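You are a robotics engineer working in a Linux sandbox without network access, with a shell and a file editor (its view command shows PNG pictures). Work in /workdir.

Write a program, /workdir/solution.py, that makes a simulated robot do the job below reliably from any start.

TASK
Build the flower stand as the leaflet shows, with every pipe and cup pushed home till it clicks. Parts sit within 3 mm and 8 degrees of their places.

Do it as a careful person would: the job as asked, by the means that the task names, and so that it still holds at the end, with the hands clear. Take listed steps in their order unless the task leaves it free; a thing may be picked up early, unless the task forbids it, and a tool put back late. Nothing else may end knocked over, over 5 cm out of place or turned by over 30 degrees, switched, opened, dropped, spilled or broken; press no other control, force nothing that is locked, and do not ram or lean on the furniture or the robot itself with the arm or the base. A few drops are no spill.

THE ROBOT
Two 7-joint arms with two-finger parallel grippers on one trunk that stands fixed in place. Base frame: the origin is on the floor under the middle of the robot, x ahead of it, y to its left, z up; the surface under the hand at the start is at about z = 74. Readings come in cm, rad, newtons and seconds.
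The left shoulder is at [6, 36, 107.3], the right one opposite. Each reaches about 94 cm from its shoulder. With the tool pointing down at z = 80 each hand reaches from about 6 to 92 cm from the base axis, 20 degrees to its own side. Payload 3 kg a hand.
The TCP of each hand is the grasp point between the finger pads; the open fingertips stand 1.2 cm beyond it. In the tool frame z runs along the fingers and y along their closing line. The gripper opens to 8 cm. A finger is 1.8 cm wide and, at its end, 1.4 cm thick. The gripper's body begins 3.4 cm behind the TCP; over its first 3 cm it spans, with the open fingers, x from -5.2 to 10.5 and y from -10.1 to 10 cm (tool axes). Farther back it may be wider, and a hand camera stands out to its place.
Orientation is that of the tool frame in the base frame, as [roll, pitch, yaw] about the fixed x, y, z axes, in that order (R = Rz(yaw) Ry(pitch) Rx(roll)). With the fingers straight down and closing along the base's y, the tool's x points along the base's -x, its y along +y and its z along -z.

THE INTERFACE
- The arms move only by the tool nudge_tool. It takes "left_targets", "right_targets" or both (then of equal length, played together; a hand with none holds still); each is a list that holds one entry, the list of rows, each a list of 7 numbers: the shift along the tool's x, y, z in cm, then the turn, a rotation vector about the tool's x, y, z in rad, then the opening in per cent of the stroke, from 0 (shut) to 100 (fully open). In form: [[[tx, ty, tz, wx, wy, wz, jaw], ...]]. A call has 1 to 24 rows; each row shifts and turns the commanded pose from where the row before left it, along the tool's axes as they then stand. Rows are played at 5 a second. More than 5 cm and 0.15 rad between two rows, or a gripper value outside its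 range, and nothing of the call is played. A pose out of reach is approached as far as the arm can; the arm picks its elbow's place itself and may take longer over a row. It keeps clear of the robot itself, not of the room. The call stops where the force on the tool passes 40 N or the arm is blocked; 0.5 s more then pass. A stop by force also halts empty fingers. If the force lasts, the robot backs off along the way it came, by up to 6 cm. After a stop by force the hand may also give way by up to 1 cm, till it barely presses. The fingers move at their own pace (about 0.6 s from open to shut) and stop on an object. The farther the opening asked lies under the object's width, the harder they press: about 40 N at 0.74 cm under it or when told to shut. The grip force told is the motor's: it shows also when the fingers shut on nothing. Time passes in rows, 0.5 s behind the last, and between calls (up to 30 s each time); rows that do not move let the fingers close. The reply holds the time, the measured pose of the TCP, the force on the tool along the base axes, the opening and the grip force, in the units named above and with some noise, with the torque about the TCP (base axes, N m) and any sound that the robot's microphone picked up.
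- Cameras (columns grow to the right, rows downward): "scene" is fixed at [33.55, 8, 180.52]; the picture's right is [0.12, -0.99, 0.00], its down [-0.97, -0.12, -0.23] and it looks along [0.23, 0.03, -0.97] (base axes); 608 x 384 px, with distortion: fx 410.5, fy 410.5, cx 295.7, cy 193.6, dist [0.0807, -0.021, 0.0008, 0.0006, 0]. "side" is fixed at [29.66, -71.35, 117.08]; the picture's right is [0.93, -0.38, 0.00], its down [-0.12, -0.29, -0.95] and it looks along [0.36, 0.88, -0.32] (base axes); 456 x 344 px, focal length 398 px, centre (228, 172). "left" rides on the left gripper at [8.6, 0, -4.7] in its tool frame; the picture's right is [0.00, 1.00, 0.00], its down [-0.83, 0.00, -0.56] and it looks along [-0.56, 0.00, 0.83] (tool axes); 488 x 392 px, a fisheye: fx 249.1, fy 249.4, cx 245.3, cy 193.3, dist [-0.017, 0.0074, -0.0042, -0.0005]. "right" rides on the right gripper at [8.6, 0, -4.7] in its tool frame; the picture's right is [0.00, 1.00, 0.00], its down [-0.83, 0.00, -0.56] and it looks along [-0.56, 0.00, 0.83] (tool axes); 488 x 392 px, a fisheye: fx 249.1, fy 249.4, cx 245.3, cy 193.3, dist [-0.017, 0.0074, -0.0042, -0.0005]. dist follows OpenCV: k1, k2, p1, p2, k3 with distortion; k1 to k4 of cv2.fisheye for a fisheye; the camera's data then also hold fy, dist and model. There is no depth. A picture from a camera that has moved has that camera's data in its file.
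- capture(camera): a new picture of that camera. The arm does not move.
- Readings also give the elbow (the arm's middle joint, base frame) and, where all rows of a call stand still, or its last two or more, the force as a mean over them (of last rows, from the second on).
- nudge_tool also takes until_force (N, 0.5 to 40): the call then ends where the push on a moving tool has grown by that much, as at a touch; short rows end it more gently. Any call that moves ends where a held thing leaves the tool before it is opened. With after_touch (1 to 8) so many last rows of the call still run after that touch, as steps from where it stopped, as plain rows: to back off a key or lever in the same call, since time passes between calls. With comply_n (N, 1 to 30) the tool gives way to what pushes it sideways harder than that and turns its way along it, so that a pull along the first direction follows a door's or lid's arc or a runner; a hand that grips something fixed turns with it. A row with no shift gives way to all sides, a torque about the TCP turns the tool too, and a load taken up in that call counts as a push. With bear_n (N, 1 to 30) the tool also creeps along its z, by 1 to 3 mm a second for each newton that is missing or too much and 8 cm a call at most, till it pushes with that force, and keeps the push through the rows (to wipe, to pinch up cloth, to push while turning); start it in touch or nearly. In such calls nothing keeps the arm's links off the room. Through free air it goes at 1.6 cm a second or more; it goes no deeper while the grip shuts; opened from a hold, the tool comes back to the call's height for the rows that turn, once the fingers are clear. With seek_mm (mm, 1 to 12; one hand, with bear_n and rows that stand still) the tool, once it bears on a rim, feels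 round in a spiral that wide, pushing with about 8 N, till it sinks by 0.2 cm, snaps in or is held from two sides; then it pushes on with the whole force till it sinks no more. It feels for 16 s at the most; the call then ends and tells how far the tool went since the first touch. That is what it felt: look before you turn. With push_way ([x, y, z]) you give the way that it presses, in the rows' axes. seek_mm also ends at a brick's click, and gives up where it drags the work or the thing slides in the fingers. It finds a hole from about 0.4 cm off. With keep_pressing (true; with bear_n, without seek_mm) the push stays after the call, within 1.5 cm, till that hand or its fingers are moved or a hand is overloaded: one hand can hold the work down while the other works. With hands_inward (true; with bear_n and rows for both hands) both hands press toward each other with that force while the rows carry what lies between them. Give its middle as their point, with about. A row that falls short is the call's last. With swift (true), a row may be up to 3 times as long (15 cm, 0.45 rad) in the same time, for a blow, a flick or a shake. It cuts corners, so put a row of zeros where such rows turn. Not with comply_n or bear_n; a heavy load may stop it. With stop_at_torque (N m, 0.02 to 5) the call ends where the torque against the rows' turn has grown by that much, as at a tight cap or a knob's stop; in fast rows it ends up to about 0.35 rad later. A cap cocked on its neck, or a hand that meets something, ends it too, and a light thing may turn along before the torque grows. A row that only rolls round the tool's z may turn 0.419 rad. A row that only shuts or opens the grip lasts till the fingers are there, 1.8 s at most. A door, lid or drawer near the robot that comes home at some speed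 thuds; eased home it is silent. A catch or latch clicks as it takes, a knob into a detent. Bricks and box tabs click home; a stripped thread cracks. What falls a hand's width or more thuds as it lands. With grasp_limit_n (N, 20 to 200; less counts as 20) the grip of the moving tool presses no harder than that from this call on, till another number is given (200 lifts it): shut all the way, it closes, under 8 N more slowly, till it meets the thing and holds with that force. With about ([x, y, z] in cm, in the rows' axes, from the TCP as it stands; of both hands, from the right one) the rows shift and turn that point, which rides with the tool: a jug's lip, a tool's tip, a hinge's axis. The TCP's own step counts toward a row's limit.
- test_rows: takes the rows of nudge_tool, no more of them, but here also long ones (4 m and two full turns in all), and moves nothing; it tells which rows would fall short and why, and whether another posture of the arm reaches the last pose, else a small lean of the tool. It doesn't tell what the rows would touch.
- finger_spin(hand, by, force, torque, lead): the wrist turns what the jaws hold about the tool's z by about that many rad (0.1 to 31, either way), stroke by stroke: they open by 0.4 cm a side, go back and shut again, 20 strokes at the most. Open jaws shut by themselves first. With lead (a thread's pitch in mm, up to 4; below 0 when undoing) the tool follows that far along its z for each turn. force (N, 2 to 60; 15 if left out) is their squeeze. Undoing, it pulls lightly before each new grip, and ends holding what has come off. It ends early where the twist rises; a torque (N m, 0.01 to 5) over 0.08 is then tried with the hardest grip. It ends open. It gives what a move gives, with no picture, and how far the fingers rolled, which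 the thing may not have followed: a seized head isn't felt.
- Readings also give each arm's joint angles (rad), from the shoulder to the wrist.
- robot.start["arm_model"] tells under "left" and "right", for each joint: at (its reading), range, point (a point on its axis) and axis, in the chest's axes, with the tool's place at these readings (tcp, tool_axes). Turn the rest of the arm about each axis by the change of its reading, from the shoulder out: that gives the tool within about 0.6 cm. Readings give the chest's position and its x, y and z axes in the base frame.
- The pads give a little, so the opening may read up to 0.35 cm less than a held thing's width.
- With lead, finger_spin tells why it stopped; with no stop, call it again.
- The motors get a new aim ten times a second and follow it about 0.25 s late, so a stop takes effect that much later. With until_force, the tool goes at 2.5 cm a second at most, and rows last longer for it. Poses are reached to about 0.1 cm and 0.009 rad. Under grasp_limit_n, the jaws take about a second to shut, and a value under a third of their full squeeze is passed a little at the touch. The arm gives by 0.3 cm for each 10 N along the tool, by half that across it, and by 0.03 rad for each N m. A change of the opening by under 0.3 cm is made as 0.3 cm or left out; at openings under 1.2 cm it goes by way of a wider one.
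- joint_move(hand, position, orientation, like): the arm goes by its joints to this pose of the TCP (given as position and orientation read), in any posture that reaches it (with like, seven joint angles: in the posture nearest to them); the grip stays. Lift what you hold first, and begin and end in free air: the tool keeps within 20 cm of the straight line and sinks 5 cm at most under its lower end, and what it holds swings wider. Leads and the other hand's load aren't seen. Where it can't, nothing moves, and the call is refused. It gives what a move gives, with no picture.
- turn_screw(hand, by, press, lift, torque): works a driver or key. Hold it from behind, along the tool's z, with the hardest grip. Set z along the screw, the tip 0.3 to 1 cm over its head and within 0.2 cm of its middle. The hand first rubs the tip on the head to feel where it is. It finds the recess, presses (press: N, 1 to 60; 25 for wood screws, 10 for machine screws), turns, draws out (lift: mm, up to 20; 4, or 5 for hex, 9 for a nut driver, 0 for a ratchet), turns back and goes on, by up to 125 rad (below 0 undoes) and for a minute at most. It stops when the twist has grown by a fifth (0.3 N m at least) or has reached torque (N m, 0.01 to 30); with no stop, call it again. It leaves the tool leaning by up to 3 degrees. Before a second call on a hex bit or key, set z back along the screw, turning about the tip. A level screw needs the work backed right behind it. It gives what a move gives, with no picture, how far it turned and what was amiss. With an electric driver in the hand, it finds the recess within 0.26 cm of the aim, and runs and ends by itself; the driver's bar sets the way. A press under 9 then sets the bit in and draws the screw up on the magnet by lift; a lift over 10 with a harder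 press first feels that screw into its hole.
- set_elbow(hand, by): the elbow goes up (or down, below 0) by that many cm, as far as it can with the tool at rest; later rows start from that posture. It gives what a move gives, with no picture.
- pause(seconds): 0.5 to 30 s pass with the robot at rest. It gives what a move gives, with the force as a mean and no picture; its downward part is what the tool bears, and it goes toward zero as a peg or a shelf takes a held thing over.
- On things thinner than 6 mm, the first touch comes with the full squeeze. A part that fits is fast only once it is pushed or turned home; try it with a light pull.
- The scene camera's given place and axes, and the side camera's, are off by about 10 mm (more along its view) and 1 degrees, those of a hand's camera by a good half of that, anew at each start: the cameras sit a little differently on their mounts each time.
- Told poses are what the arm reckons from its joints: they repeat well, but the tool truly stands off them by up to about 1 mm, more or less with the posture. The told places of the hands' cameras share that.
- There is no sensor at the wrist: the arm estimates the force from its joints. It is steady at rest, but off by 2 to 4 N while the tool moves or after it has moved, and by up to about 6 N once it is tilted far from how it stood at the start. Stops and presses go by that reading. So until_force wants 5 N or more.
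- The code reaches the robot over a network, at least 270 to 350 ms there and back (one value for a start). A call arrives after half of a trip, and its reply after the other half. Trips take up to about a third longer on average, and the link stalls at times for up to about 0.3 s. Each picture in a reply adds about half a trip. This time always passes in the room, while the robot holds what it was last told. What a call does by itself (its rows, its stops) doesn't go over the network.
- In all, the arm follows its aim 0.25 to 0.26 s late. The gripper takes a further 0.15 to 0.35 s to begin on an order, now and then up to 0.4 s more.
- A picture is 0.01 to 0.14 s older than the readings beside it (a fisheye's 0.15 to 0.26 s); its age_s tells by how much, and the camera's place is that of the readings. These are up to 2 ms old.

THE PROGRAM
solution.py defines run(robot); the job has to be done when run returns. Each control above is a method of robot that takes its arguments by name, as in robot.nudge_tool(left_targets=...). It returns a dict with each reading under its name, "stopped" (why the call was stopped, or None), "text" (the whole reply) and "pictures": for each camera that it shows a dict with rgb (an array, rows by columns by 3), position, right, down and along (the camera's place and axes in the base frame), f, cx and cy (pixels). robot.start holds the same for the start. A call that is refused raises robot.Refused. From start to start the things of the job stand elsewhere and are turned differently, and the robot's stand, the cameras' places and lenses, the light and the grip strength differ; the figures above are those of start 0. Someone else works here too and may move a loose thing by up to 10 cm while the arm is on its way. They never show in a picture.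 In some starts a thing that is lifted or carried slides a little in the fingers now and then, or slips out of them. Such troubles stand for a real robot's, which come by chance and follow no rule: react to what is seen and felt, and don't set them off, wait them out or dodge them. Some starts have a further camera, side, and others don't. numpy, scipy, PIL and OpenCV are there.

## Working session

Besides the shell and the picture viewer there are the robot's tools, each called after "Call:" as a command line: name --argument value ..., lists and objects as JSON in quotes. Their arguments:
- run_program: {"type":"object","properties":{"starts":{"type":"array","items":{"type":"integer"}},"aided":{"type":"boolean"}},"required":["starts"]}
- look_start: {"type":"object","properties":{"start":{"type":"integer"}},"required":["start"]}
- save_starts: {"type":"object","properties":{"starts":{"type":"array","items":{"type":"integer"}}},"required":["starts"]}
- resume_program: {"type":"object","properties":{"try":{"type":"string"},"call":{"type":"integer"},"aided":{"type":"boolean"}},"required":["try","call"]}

Start 0 reads:
time: 0.0
left_position: [48.47, 34.26, 101.93]
left_orientation: [-3.14, 0.002, -3.138]
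left_ft_force: [0.0, 0.0, 0.0]
left_ft_torque: [0.0, 0.0, 0.0]
left_gripper_width: 7.99
left_grip_force: 0.1
left_joint angles: [0.03, -0.304, 0.01, 2.541, 0.005, 0.902, 0.04]
left_elbow: [4.41, 36.0, 139.91]
right_position: [57.78, -13.98, 104.82]
right_orientation: [3.142, 0.0, -3.141]
right_ft_force: [0.0, 0.0, 0.0]
right_ft_torque: [0.0, 0.0, 0.0]
right_gripper_width: 7.99
right_grip_force: 0.2
right_joint angles: [0.319, 0.066, 0.084, 2.047, -0.007, 1.028, 0.407]
right_elbow: [15.6, -32.1, 138.29]
chest position: [-0.0, -0.0, 107.3]
chest axes: [[1.0, 0.0004, 0.0], [-0.0004, 1.0, 0.0], [0.0, 0.0, 1.0]]
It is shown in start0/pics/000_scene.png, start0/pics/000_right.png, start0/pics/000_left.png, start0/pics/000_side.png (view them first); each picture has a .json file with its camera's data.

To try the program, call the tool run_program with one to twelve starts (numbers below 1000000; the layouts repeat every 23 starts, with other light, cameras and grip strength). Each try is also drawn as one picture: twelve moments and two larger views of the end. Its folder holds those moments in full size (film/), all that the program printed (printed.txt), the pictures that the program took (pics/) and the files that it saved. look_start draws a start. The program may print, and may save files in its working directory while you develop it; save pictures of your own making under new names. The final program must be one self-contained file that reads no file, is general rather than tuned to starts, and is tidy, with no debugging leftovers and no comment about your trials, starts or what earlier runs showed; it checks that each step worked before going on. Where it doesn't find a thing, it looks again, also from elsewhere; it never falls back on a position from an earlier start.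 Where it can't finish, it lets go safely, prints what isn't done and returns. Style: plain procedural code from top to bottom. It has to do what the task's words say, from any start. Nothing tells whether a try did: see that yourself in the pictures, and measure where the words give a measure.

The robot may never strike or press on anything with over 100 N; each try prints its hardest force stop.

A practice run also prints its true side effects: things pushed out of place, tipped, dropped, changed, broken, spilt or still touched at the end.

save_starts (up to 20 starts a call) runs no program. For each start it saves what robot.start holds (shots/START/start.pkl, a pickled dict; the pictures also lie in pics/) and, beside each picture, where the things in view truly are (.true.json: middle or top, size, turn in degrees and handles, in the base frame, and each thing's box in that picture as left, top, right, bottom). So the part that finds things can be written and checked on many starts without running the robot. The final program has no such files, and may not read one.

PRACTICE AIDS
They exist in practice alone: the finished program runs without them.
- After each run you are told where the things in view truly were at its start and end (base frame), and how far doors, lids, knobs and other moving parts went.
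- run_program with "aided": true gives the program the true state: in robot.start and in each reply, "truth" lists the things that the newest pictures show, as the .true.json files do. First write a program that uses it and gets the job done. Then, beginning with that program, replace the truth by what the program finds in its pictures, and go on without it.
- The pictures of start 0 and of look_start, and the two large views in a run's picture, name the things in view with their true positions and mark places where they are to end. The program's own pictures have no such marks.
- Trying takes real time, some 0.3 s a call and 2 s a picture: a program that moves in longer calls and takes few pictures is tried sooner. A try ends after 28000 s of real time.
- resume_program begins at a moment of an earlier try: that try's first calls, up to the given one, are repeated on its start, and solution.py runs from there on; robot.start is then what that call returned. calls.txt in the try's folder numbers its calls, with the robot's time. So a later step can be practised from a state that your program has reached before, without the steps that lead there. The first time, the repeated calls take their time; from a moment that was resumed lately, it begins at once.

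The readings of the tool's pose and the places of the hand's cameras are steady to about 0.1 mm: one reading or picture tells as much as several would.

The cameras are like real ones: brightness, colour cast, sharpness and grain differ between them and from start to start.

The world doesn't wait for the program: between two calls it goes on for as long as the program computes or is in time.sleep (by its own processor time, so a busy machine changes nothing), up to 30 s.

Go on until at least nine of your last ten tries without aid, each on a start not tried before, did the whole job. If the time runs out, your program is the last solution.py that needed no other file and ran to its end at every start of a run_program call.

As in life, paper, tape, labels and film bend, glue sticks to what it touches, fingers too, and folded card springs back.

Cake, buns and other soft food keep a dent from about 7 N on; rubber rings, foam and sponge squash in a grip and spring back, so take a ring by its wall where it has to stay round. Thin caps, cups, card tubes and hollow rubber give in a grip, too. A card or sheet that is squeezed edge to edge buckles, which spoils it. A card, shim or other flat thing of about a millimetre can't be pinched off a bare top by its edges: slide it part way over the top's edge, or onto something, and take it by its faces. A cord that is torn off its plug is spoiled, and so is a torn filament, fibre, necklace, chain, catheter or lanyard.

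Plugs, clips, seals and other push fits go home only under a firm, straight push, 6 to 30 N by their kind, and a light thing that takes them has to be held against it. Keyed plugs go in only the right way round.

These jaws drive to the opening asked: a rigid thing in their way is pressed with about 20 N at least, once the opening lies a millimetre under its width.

```bash
cd /workdir; ls -laR . | head -50; for f in start0/pics/*.json; do echo $f; cat $f; echo; done; nproc; free -g; python3 -V
```

```text
.:
total 16
drwxr-xr-x  4 agent agent 4096 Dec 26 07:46 .
drwxr-xr-x 22 root  root  4096 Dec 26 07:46 ..
drwxr-xr-x  2 agent agent 4096 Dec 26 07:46 pics
drwxr-xr-x  3 agent agent 4096 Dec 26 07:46 start0

./pics:
total 8
drwxr-xr-x 2 agent agent 4096 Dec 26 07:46 .
drwxr-xr-x 4 agent agent 4096 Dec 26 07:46 ..

./start0:
total 12
drwxr-xr-x 3 agent agent 4096 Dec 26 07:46 .
drwxr-xr-x 4 agent agent 4096 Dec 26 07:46 ..
drwxr-xr-x 2 agent agent 4096 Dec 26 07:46 pics

./start0/pics:
total 1164
drwxr-xr-x 2 agent agent   4096 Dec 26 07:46 .
drwxr-xr-x 3 agent agent   4096 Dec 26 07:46 ..
-rw-r--r-- 1 agent agent    269 Jan  1  1970 000_left.json
-rw-r--r-- 1 agent agent 252202 Jan  1  1970 000_left.png
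-rw-r--r-- 1 agent agent    272 Jan  1  1970 000_right.json
-rw-r--r-- 1 agent agent 287664 Jan  1  1970 000_right.png
-rw-r--r-- 1 agent agent    271 Jan  1  1970 000_scene.json
-rw-r--r-- 1 agent agent 357230 Jan  1  1970 000_scene.png
-rw-r--r-- 1 agent agent    196 Jan  1  1970 000_side.json
-rw-r--r-- 1 agent agent 261568 Jan  1  1970 000_side.png
start0/pics/000_left.json
{"position": [39.78, 34.17, 106.64], "right": [-0.0036, 1.0, -0.0018], "down": [0.8267, 0.004, 0.5626], "along": [0.5627, 0.0006, -0.8267], "f": 249.1, "cx": 245.3, "cy": 193.3, "fy": 249.4, "dist": [-0.017, 0.0074, -0.0042, -0.0005], "model": "fisheye", "age_s": 0.18}
start0/pics/000_right.json
{"position": [49.13, -13.98, 109.6], "right": [-0.0011, 1.0, -0.0008], "down": [0.8276, 0.0014, 0.5612], "along": [0.5612, -0.0001, -0.8276], "f": 249.1, "cx": 245.3, "cy": 193.3, "fy": 249.4, "dist": [-0.017, 0.0074, -0.0042, -0.0005], "model": "fisheye", "age_s": 0.224}
start0/pics/000_scene.json
{"position": [33.55, 8.0, 180.52], "right": [0.1195, -0.9928, 0.0], "down": [-0.9666, -0.1164, -0.2285], "along": [0.2269, 0.0273, -0.9735], "f": 410.5, "cx": 295.7, "cy": 193.6, "fy": 410.5, "dist": [0.0807, -0.021, 0.0008, 0.0006, 0], "model": "radial", "age_s": 0.071}
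start0/pics/000_side.json
{"position": [29.66, -71.35, 117.08], "right": [0.9262, -0.3769, 0.0], "down": [-0.1196, -0.294, -0.9483], "along": [0.3574, 0.8783, -0.3174], "f": 398.5, "cx": 228.0, "cy": 172.0, "age_s": 0.106}
2
               total        used        free      shared  buff/cache   available
Mem:               3           0           3           0           0           3
Swap:              0           0           0
Python 3.13.15
```

View /workdir/start0/pics/000_scene.png

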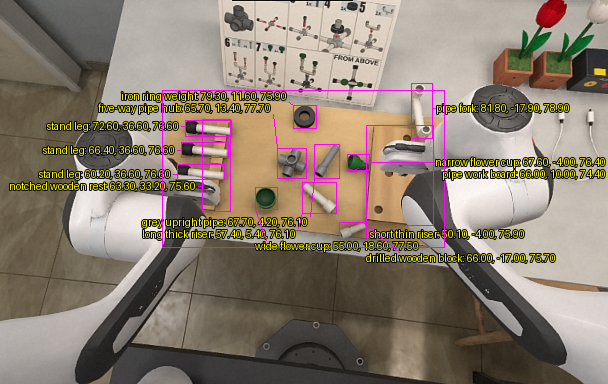

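View /workdir/start0/pics/000_right.png

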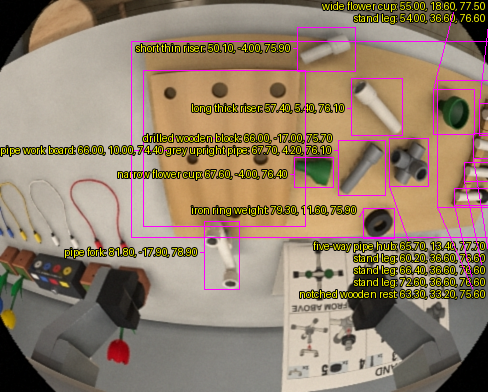

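View /workdir/start0/pics/000_left.png

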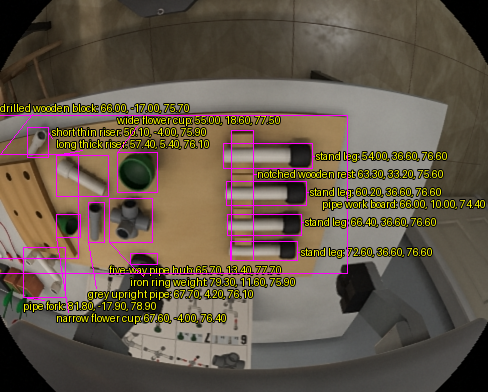

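View /workdir/start0/pics/000_side.png

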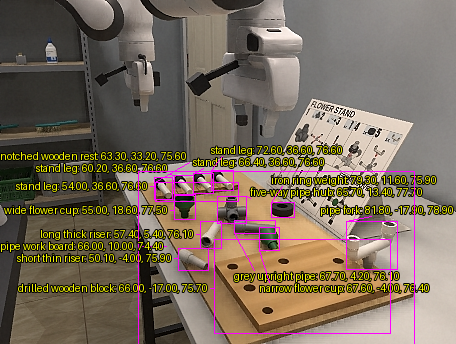

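Call:
save_starts --starts '[0,1,2,3,4,5,6,7,8,9,10,11,12,13,14,15,16,17,18,19]'

```text
shots/0: start.pkl, pics/000_scene.true.json, pics/000_right.true.json, pics/000_left.true.json, pics/000_side.true.json
shots/1: start.pkl, pics/000_scene.true.json, pics/000_right.true.json, pics/000_left.true.json, pics/000_side.true.json
shots/2: start.pkl, pics/000_scene.true.json, pics/000_right.true.json, pics/000_left.true.json, pics/000_side.true.json
shots/3: start.pkl, pics/000_scene.true.json, pics/000_right.true.json, pics/000_left.true.json, pics/000_side.true.json
shots/4: start.pkl, pics/000_scene.true.json, pics/000_right.true.json, pics/000_left.true.json, pics/000_side.true.json
shots/5: start.pkl, pics/000_scene.true.json, pics/000_right.true.json, pics/000_left.true.json, pics/000_side.true.json
shots/6: start.pkl, pics/000_scene.true.json, pics/000_right.true.json, pics/000_left.true.json, pics/000_side.true.json
shots/7: start.pkl, pics/000_scene.true.json, pics/000_right.true.json, pics/000_left.true.json, pics/000_side.true.json
shots/8: start.pkl, pics/000_scene.true.json, pics/000_right.true.json, pics/000_left.true.json, pics/000_side.true.json
shots/9: start.pkl, pics/000_scene.true.json, pics/000_right.true.json, pics/000_left.true.json, pics/000_side.true.json
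shots/10: start.pkl, pics/000_scene.true.json, pics/000_right.true.json, pics/000_left.true.json, pics/000_side.true.json
shots/11: start.pkl, pics/000_scene.true.json, pics/000_right.true.json, pics/000_left.true.json, pics/000_side.true.json
shots/12: start.pkl, pics/000_scene.true.json, pics/000_right.true.json, pics/000_left.true.json, pics/000_side.true.json
shots/13: start.pkl, pics/000_scene.true.json, pics/000_right.true.json, pics/000_left.true.json, pics/000_side.true.json
shots/14: start.pkl, pics/000_scene.true.json, pics/000_right.true.json, pics/000_left.true.json, pics/000_side.true.json
shots/15: start.pkl, pics/000_scene.true.json, pics/000_right.true.json, pics/000_left.true.json, pics/000_side.true.json
shots/16: start.pkl, pics/000_scene.true.json, pics/000_right.true.json, pics/000_left.true.json, pics/000_side.true.json
shots/17: start.pkl, pics/000_scene.true.json, pics/000_right.true.json, pics/000_left.true.json, pics/000_side.true.json
shots/18: start.pkl, pics/000_scene.true.json, pics/000_right.true.json, pics/000_left.true.json, pics/000_side.true.json
shots/19: start.pkl, pics/000_scene.true.json, pics/000_right.true.json, pics/000_left.true.json, pics/000_side.true.json
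```

Call:
save_starts --starts '[20,21,22,23,24,25,26,27,28,29,30,31,32,33,34,35,36,37,38,39]'

```text
shots/20: start.pkl, pics/000_scene.true.json, pics/000_right.true.json, pics/000_left.true.json, pics/000_side.true.json
shots/21: start.pkl, pics/000_scene.true.json, pics/000_right.true.json, pics/000_left.true.json, pics/000_side.true.json
shots/22: start.pkl, pics/000_scene.true.json, pics/000_right.true.json, pics/000_left.true.json, pics/000_side.true.json
shots/23: start.pkl, pics/000_scene.true.json, pics/000_right.true.json, pics/000_left.true.json, pics/000_side.true.json
shots/24: start.pkl, pics/000_scene.true.json, pics/000_right.true.json, pics/000_left.true.json, pics/000_side.true.json
shots/25: start.pkl, pics/000_scene.true.json, pics/000_right.true.json, pics/000_left.true.json, pics/000_side.true.json
shots/26: start.pkl, pics/000_scene.true.json, pics/000_right.true.json, pics/000_left.true.json, pics/000_side.true.json
shots/27: start.pkl, pics/000_scene.true.json, pics/000_right.true.json, pics/000_left.true.json, pics/000_side.true.json
shots/28: start.pkl, pics/000_scene.true.json, pics/000_right.true.json, pics/000_left.true.json, pics/000_side.true.json
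shots/29: start.pkl, pics/000_scene.true.json, pics/000_right.true.json, pics/000_left.true.json, pics/000_side.true.json
shots/30: start.pkl, pics/000_scene.true.json, pics/000_right.true.json, pics/000_left.true.json, pics/000_side.true.json
shots/31: start.pkl, pics/000_scene.true.json, pics/000_right.true.json, pics/000_left.true.json, pics/000_side.true.json
shots/32: start.pkl, pics/000_scene.true.json, pics/000_right.true.json, pics/000_left.true.json, pics/000_side.true.json
shots/33: start.pkl, pics/000_scene.true.json, pics/000_right.true.json, pics/000_left.true.json, pics/000_side.true.json
shots/34: start.pkl, pics/000_scene.true.json, pics/000_right.true.json, pics/000_left.true.json, pics/000_side.true.json
shots/35: start.pkl, pics/000_scene.true.json, pics/000_right.true.json, pics/000_left.true.json, pics/000_side.true.json
shots/36: start.pkl, pics/000_scene.true.json, pics/000_right.true.json, pics/000_left.true.json, pics/000_side.true.json
shots/37: start.pkl, pics/000_scene.true.json, pics/000_right.true.json, pics/000_left.true.json, pics/000_side.true.json
shots/38: start.pkl, pics/000_scene.true.json, pics/000_right.true.json, pics/000_left.true.json, pics/000_side.true.json
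shots/39: start.pkl, pics/000_scene.true.json, pics/000_right.true.json, pics/000_left.true.json, pics/000_side.true.json
```

```bash
cd /workdir; ls -R shots/0; cat shots/0/pics/000_scene.true.json; echo; python3 -c "
import pickle
d=pickle.load(open('shots/0/start.pkl','rb'))
for k,v in d.items():
    if k=='pictures':
        for c,p in v.items(): print(c,{a:(b if a!='rgb' else b.shape) for a,b in p.items()})
    else: print(k,':',v)
"; pip list 2>/dev/null
```

```text
shots/0:
pics
start.pkl

shots/0/pics:
000_left.json
000_left.png
000_left.true.json
000_right.json
000_right.png
000_right.true.json
000_scene.json
000_scene.png
000_scene.true.json
000_side.json
000_side.png
000_side.true.json
{"time_s": 0.0, "things": [{"name": "five-way pipe hub", "centre": [65.7, 13.4, 77.7], "size": [7.2, 7.2, 5.6], "yaw": -105.0, "tilt": 0, "foot_top_z": [74.9, 80.5], "box": [277, 148, 306, 178]}, {"name": "iron ring weight", "centre": [79.3, 11.6, 75.9], "size": [5.8, 5.8, 2.0], "yaw": -102.0, "tilt": 0, "foot_top_z": [74.9, 76.9], "box": [293, 105, 316, 128]}, {"name": "stand leg", "centre": [54.0, 36.6, 76.6], "size": [3.4, 3.4, 11.8], "yaw": 0.0, "tilt": 90, "foot_top_z": [74.6, 78.6]}, {"name": "stand leg", "centre": [60.2, 36.6, 76.6], "size": [3.4, 3.4, 11.8], "yaw": 0.0, "tilt": 90, "foot_top_z": [74.6, 78.6], "box": [177, 164, 224, 179]}, {"name": "stand leg", "centre": [66.4, 36.6, 76.6], "size": [3.4, 3.4, 11.8], "yaw": 0.0, "tilt": 90, "foot_top_z": [74.6, 78.6], "box": [181, 142, 228, 157]}, {"name": "stand leg", "centre": [72.6, 36.6, 76.6], "size": [3.4, 3.4, 11.8], "yaw": 0.0, "tilt": 90, "foot_top_z": [74.6, 78.6], "box": [185, 120, 231, 136]}, {"name": "grey upright pipe", "centre": [67.7, 4.2, 76.1], "size": [2.7, 2.7, 9.3], "yaw": 49.0, "tilt": 87, "foot_top_z":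 [74.3, 78.0], "box": [314, 144, 339, 178]}, {"name": "pipe fork", "centre": [81.8, -17.9, 78.9], "size": [13.5, 2.7, 8.0], "yaw": -168.0, "tilt": 0, "foot_top_z": [74.9, 82.9], "box": [411, 83, 432, 138]}, {"name": "long thick riser", "centre": [57.4, 5.4, 76.1], "size": [2.7, 2.7, 9.8], "yaw": -22.0, "tilt": 87, "foot_top_z": [74.3, 78.0], "box": [302, 182, 336, 213]}, {"name": "short thin riser", "centre": [50.1, -4.0, 75.9], "size": [2.3, 2.3, 6.6], "yaw": -127.0, "tilt": 85, "foot_top_z": [74.3, 77.6], "box": [339, 222, 366, 239]}, {"name": "wide flower cup", "centre": [55.0, 18.6, 77.5], "size": [5.2, 4.9, 5.2], "yaw": 46.0, "tilt": 0, "foot_top_z": [74.9, 80.1], "box": [255, 187, 277, 209]}, {"name": "narrow flower cup", "centre": [67.6, -4.0, 76.4], "size": [4.0, 3.8, 5.2], "yaw": 174.0, "tilt": 72, "foot_top_z": [73.8, 79.0], "box": [347, 154, 369, 170]}, {"name": "notched wooden rest", "centre": [63.3, 33.2, 75.6], "size": [3.0, 24.6, 1.5], "yaw": -90.0, "tilt": 0, "foot_top_z": [74.9, 76.4], "box": [202, 119, 230, 211]}, {"name": "drilled wooden block", "centre": [66.0, -17.0, 75.7], "size": [19.6, 25.6, 1.6], "yaw": -90.0, "tilt": 0, "foot_top_z": [74.9, 76.5], "box": [366, 125, 433, 225]}, {"name": "pipe work board", "centre": [66.0, 10.0, 74.4], "size": [76.0, 35.0, 0.9], "yaw": -90.0, "tilt": 0, "foot_top_z": [74.0, 74.9], "box": [162, 90, 444, 247]}]}
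stopped : None
text : time: 0.0
left_position: [48.47, 34.26, 101.93]
left_orientation: [-3.14, 0.002, -3.138]
left_ft_force: [0.0, 0.0, 0.0]
left_ft_torque: [0.0, 0.0, 0.0]
left_gripper_width: 7.99
left_grip_force: 0.1
left_joint angles: [0.03, -0.304, 0.01, 2.541, 0.005, 0.902, 0.04]
left_elbow: [4.41, 36.0, 139.91]
right_position: [57.78, -13.98, 104.82]
right_orientation: [3.142, 0.0, -3.141]
right_ft_force: [0.0, 0.0, 0.0]
right_ft_torque: [0.0, 0.0, 0.0]
right_gripper_width: 7.99
right_grip_force: 0.2
right_joint angles: [0.319, 0.066, 0.084, 2.047, -0.007, 1.028, 0.407]
right_elbow: [15.6, -32.1, 138.29]
chest position: [-0.0, -0.0, 107.3]
chest axes: [[1.0, 0.0004, 0.0], [-0.0004, 1.0, 0.0], [0.0, 0.0, 1.0]]
time : 0.0
left_position : [48.47, 34.26, 101.93]
left_orientation : [-3.14, 0.002, -3.138]
left_ft_force : [0.0, 0.0, 0.0]
left_ft_torque : [0.0, 0.0, 0.0]
left_gripper_width : 7.99
left_grip_force : 0.1
left_joint angles : [0.03, -0.304, 0.01, 2.541, 0.005, 0.902, 0.04]
left_elbow : [4.41, 36.0, 139.91]
right_position : [57.78, -13.98, 104.82]
right_orientation : [3.142, 0.0, -3.141]
right_ft_force : [0.0, 0.0, 0.0]
right_ft_torque : [0.0, 0.0, 0.0]
right_gripper_width : 7.99
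right_grip_force : 0.2
right_joint angles : [0.319, 0.066, 0.084, 2.047, -0.007, 1.028, 0.407]
right_elbow : [15.6, -32.1, 138.29]
chest position : [-0.0, -0.0, 107.3]
chest axes : [[1.0, 0.0004, 0.0], [-0.0004, 1.0, 0.0], [0.0, 0.0, 1.0]]
scene {'position': array([ 33.55,   8.  , 180.52]), 'right': array([ 0.1195, -0.9928,  0.    ]), 'down': array([-0.9666, -0.1164, -0.2285]), 'along': array([ 0.2269,  0.0273, -0.9735]), 'f': 410.5, 'cx': 295.7, 'cy': 193.6, 'fy': 410.5, 'dist': array([ 0.0807, -0.021 ,  0.0008,  0.0006,  0.    ]), 'model': 'radial', 'age_s': 0.071, 'rgb': (384, 608, 3)}
right {'position': array([ 49.13, -13.98, 109.6 ]), 'right': array([-1.1e-03,  1.0e+00, -8.0e-04]), 'down': array([0.8276, 0.0014, 0.5612]), 'along': array([ 5.612e-01, -1.000e-04, -8.276e-01]), 'f': 249.1, 'cx': 245.3, 'cy': 193.3, 'fy': 249.4, 'dist': array([-0.017 ,  0.0074, -0.0042, -0.0005]), 'model': 'fisheye', 'age_s': 0.224, 'rgb': (392, 488, 3)}
left {'position': array([ 39.78,  34.17, 106.64]), 'right': array([-0.0036,  1.    , -0.0018]), 'down': array([0.8267, 0.004 , 0.5626]), 'along': array([ 5.627e-01,  6.000e-04, -8.267e-01]), 'f': 249.1, 'cx': 245.3, 'cy': 193.3, 'fy': 249.4, 'dist': array([-0.017 ,  0.0074, -0.0042, -0.0005]), 'model': 'fisheye', 'age_s': 0.18, 'rgb': (392, 488, 3)}
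side {'position': array([ 29.66, -71.35, 117.08]), 'right': array([ 0.9262, -0.3769,  0.    ]), 'down': array([-0.1196, -0.294 , -0.9483]), 'along': array([ 0.3574,  0.8783, -0.3174]), 'f': 398.5, 'cx': 228.0, 'cy': 172.0, 'age_s': 0.106, 'rgb': (344, 456, 3)}
arm_model : {'left': {'at': [0.03037, -0.30369, 0.01047, 2.54207, 0.00524, 0.90146, 0.04014], 'range': [[-2.86234, 2.86234], [-1.72788, 1.72788], [-2.86234, 2.86234], [0.10472, 3.03687], [-2.86234, 2.86234], [-0.57596, 3.12414], [-3.64774, 2.07694]], 'point': [[6.0, 36.0, 0.0], [6.0, 36.0, 0.0], [-3.44, 36.29, 30.15], [4.42, 35.96, 32.62], [39.66, 34.59, 15.33], [39.66, 34.59, 15.33], [48.47, 34.25, 4.64]], 'axis': [[0.0, 0.0, -1.0], [0.0304, 0.9995, 0.0], [0.2989, -0.0091, -0.9542], [0.0404, 0.9992, 0.0031], [-0.7848, 0.0298, 0.6191], [0.0372, 0.9993, -0.0009], [-0.0017, 0.001, 1.0]], 'slides': [False, False, False, False, False, False, False], 'tcp': [48.49, 34.24, -5.36], 'tool_axes': [[-1.0, -0.0029, -0.0017], [-0.0029, 1.0, -0.001], [0.0017, -0.001, -1.0]]}, 'right': {'at': [0.3187, 0.06597, 0.08465, 2.04745, -0.00663, 1.0287, 0.40614], 'range': [[-2.86234, 2.86234], [-1.72788, 1.72788], [-2.86234, 2.86234], [0.10472, 3.03687], [-2.86234, 2.86234], [-0.57596, 3.12414], [-3.64774, 2.07694]], 'point': [[6.0, -36.0, 0.0], [6.0, -36.0, 0.0], [7.98, -35.35, 31.53], [15.55, -32.12, 30.99], [49.69, -17.48, 18.23], [49.69, -17.48, 18.23], [57.77, -14.0, 7.53]], 'axis': [[0.0, 0.0, 1.0], [-0.3133, 0.9497, 0.0], [0.0626, 0.0207, 0.9978], [-0.3922, 0.9198, 0.0056], [0.7867, 0.3386, -0.5163], [-0.3954, 0.9185, -0.0001], [-0.0003, -0.0002, -1.0]], 'slides': [False, False, False, False, False, False, False], 'tcp': [57.77, -14.0, -2.47], 'tool_axes': [[-1.0, -0.0004, 0.0003], [-0.0004, 1.0, -0.0002], [-0.0003, -0.0002, -1.0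]]}}
```

```bash
cd /workdir; mkdir -p tmp; python3 -c "
from PIL import Image
for c in ['scene','side','right','left']:
    im=Image.open(f'shots/0/pics/000_{c}.png'); im.resize((im.width*3,im.height*3),Image.LANCZOS).save(f'tmp/s0_{c}.png')
"; python3 -c "
import numpy,scipy,cv2,PIL; print(numpy.__version__,scipy.__version__,cv2.__version__,PIL.__version__)"; python3 -c "import torch" ; python3 -c "import matplotlib"; python3 -c "import sklearn"; python3 -c "import numba"; which gcc g++ cc
```

```text
2.3.5 1.16.1 4.12.0 12.3.0Traceback (most recent call last):
  File "<string>", line 1, in <module>
    import torch
ModuleNotFoundError: No module named 'torch'
Traceback (most recent call last):
  File "<string>", line 1, in <module>
    import matplotlib
ModuleNotFoundError: No module named 'matplotlib'
Traceback (most recent call last):
  File "<string>", line 1, in <module>
    import sklearn
ModuleNotFoundError: No module named 'sklearn'
Traceback (most recent call last):
  File "<string>", line 1, in <module>
    import numba
ModuleNotFoundError: No module named 'numba'
which: no gcc in (/usr/local/sbin:/usr/local/bin:/usr/sbin:/usr/bin:/sbin:/bin)
which: no g++ in (/usr/local/sbin:/usr/local/bin:/usr/sbin:/usr/bin:/sbin:/bin)
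which: no cc in (/usr/local/sbin:/usr/local/bin:/usr/sbin:/usr/bin:/sbin:/bin)
```

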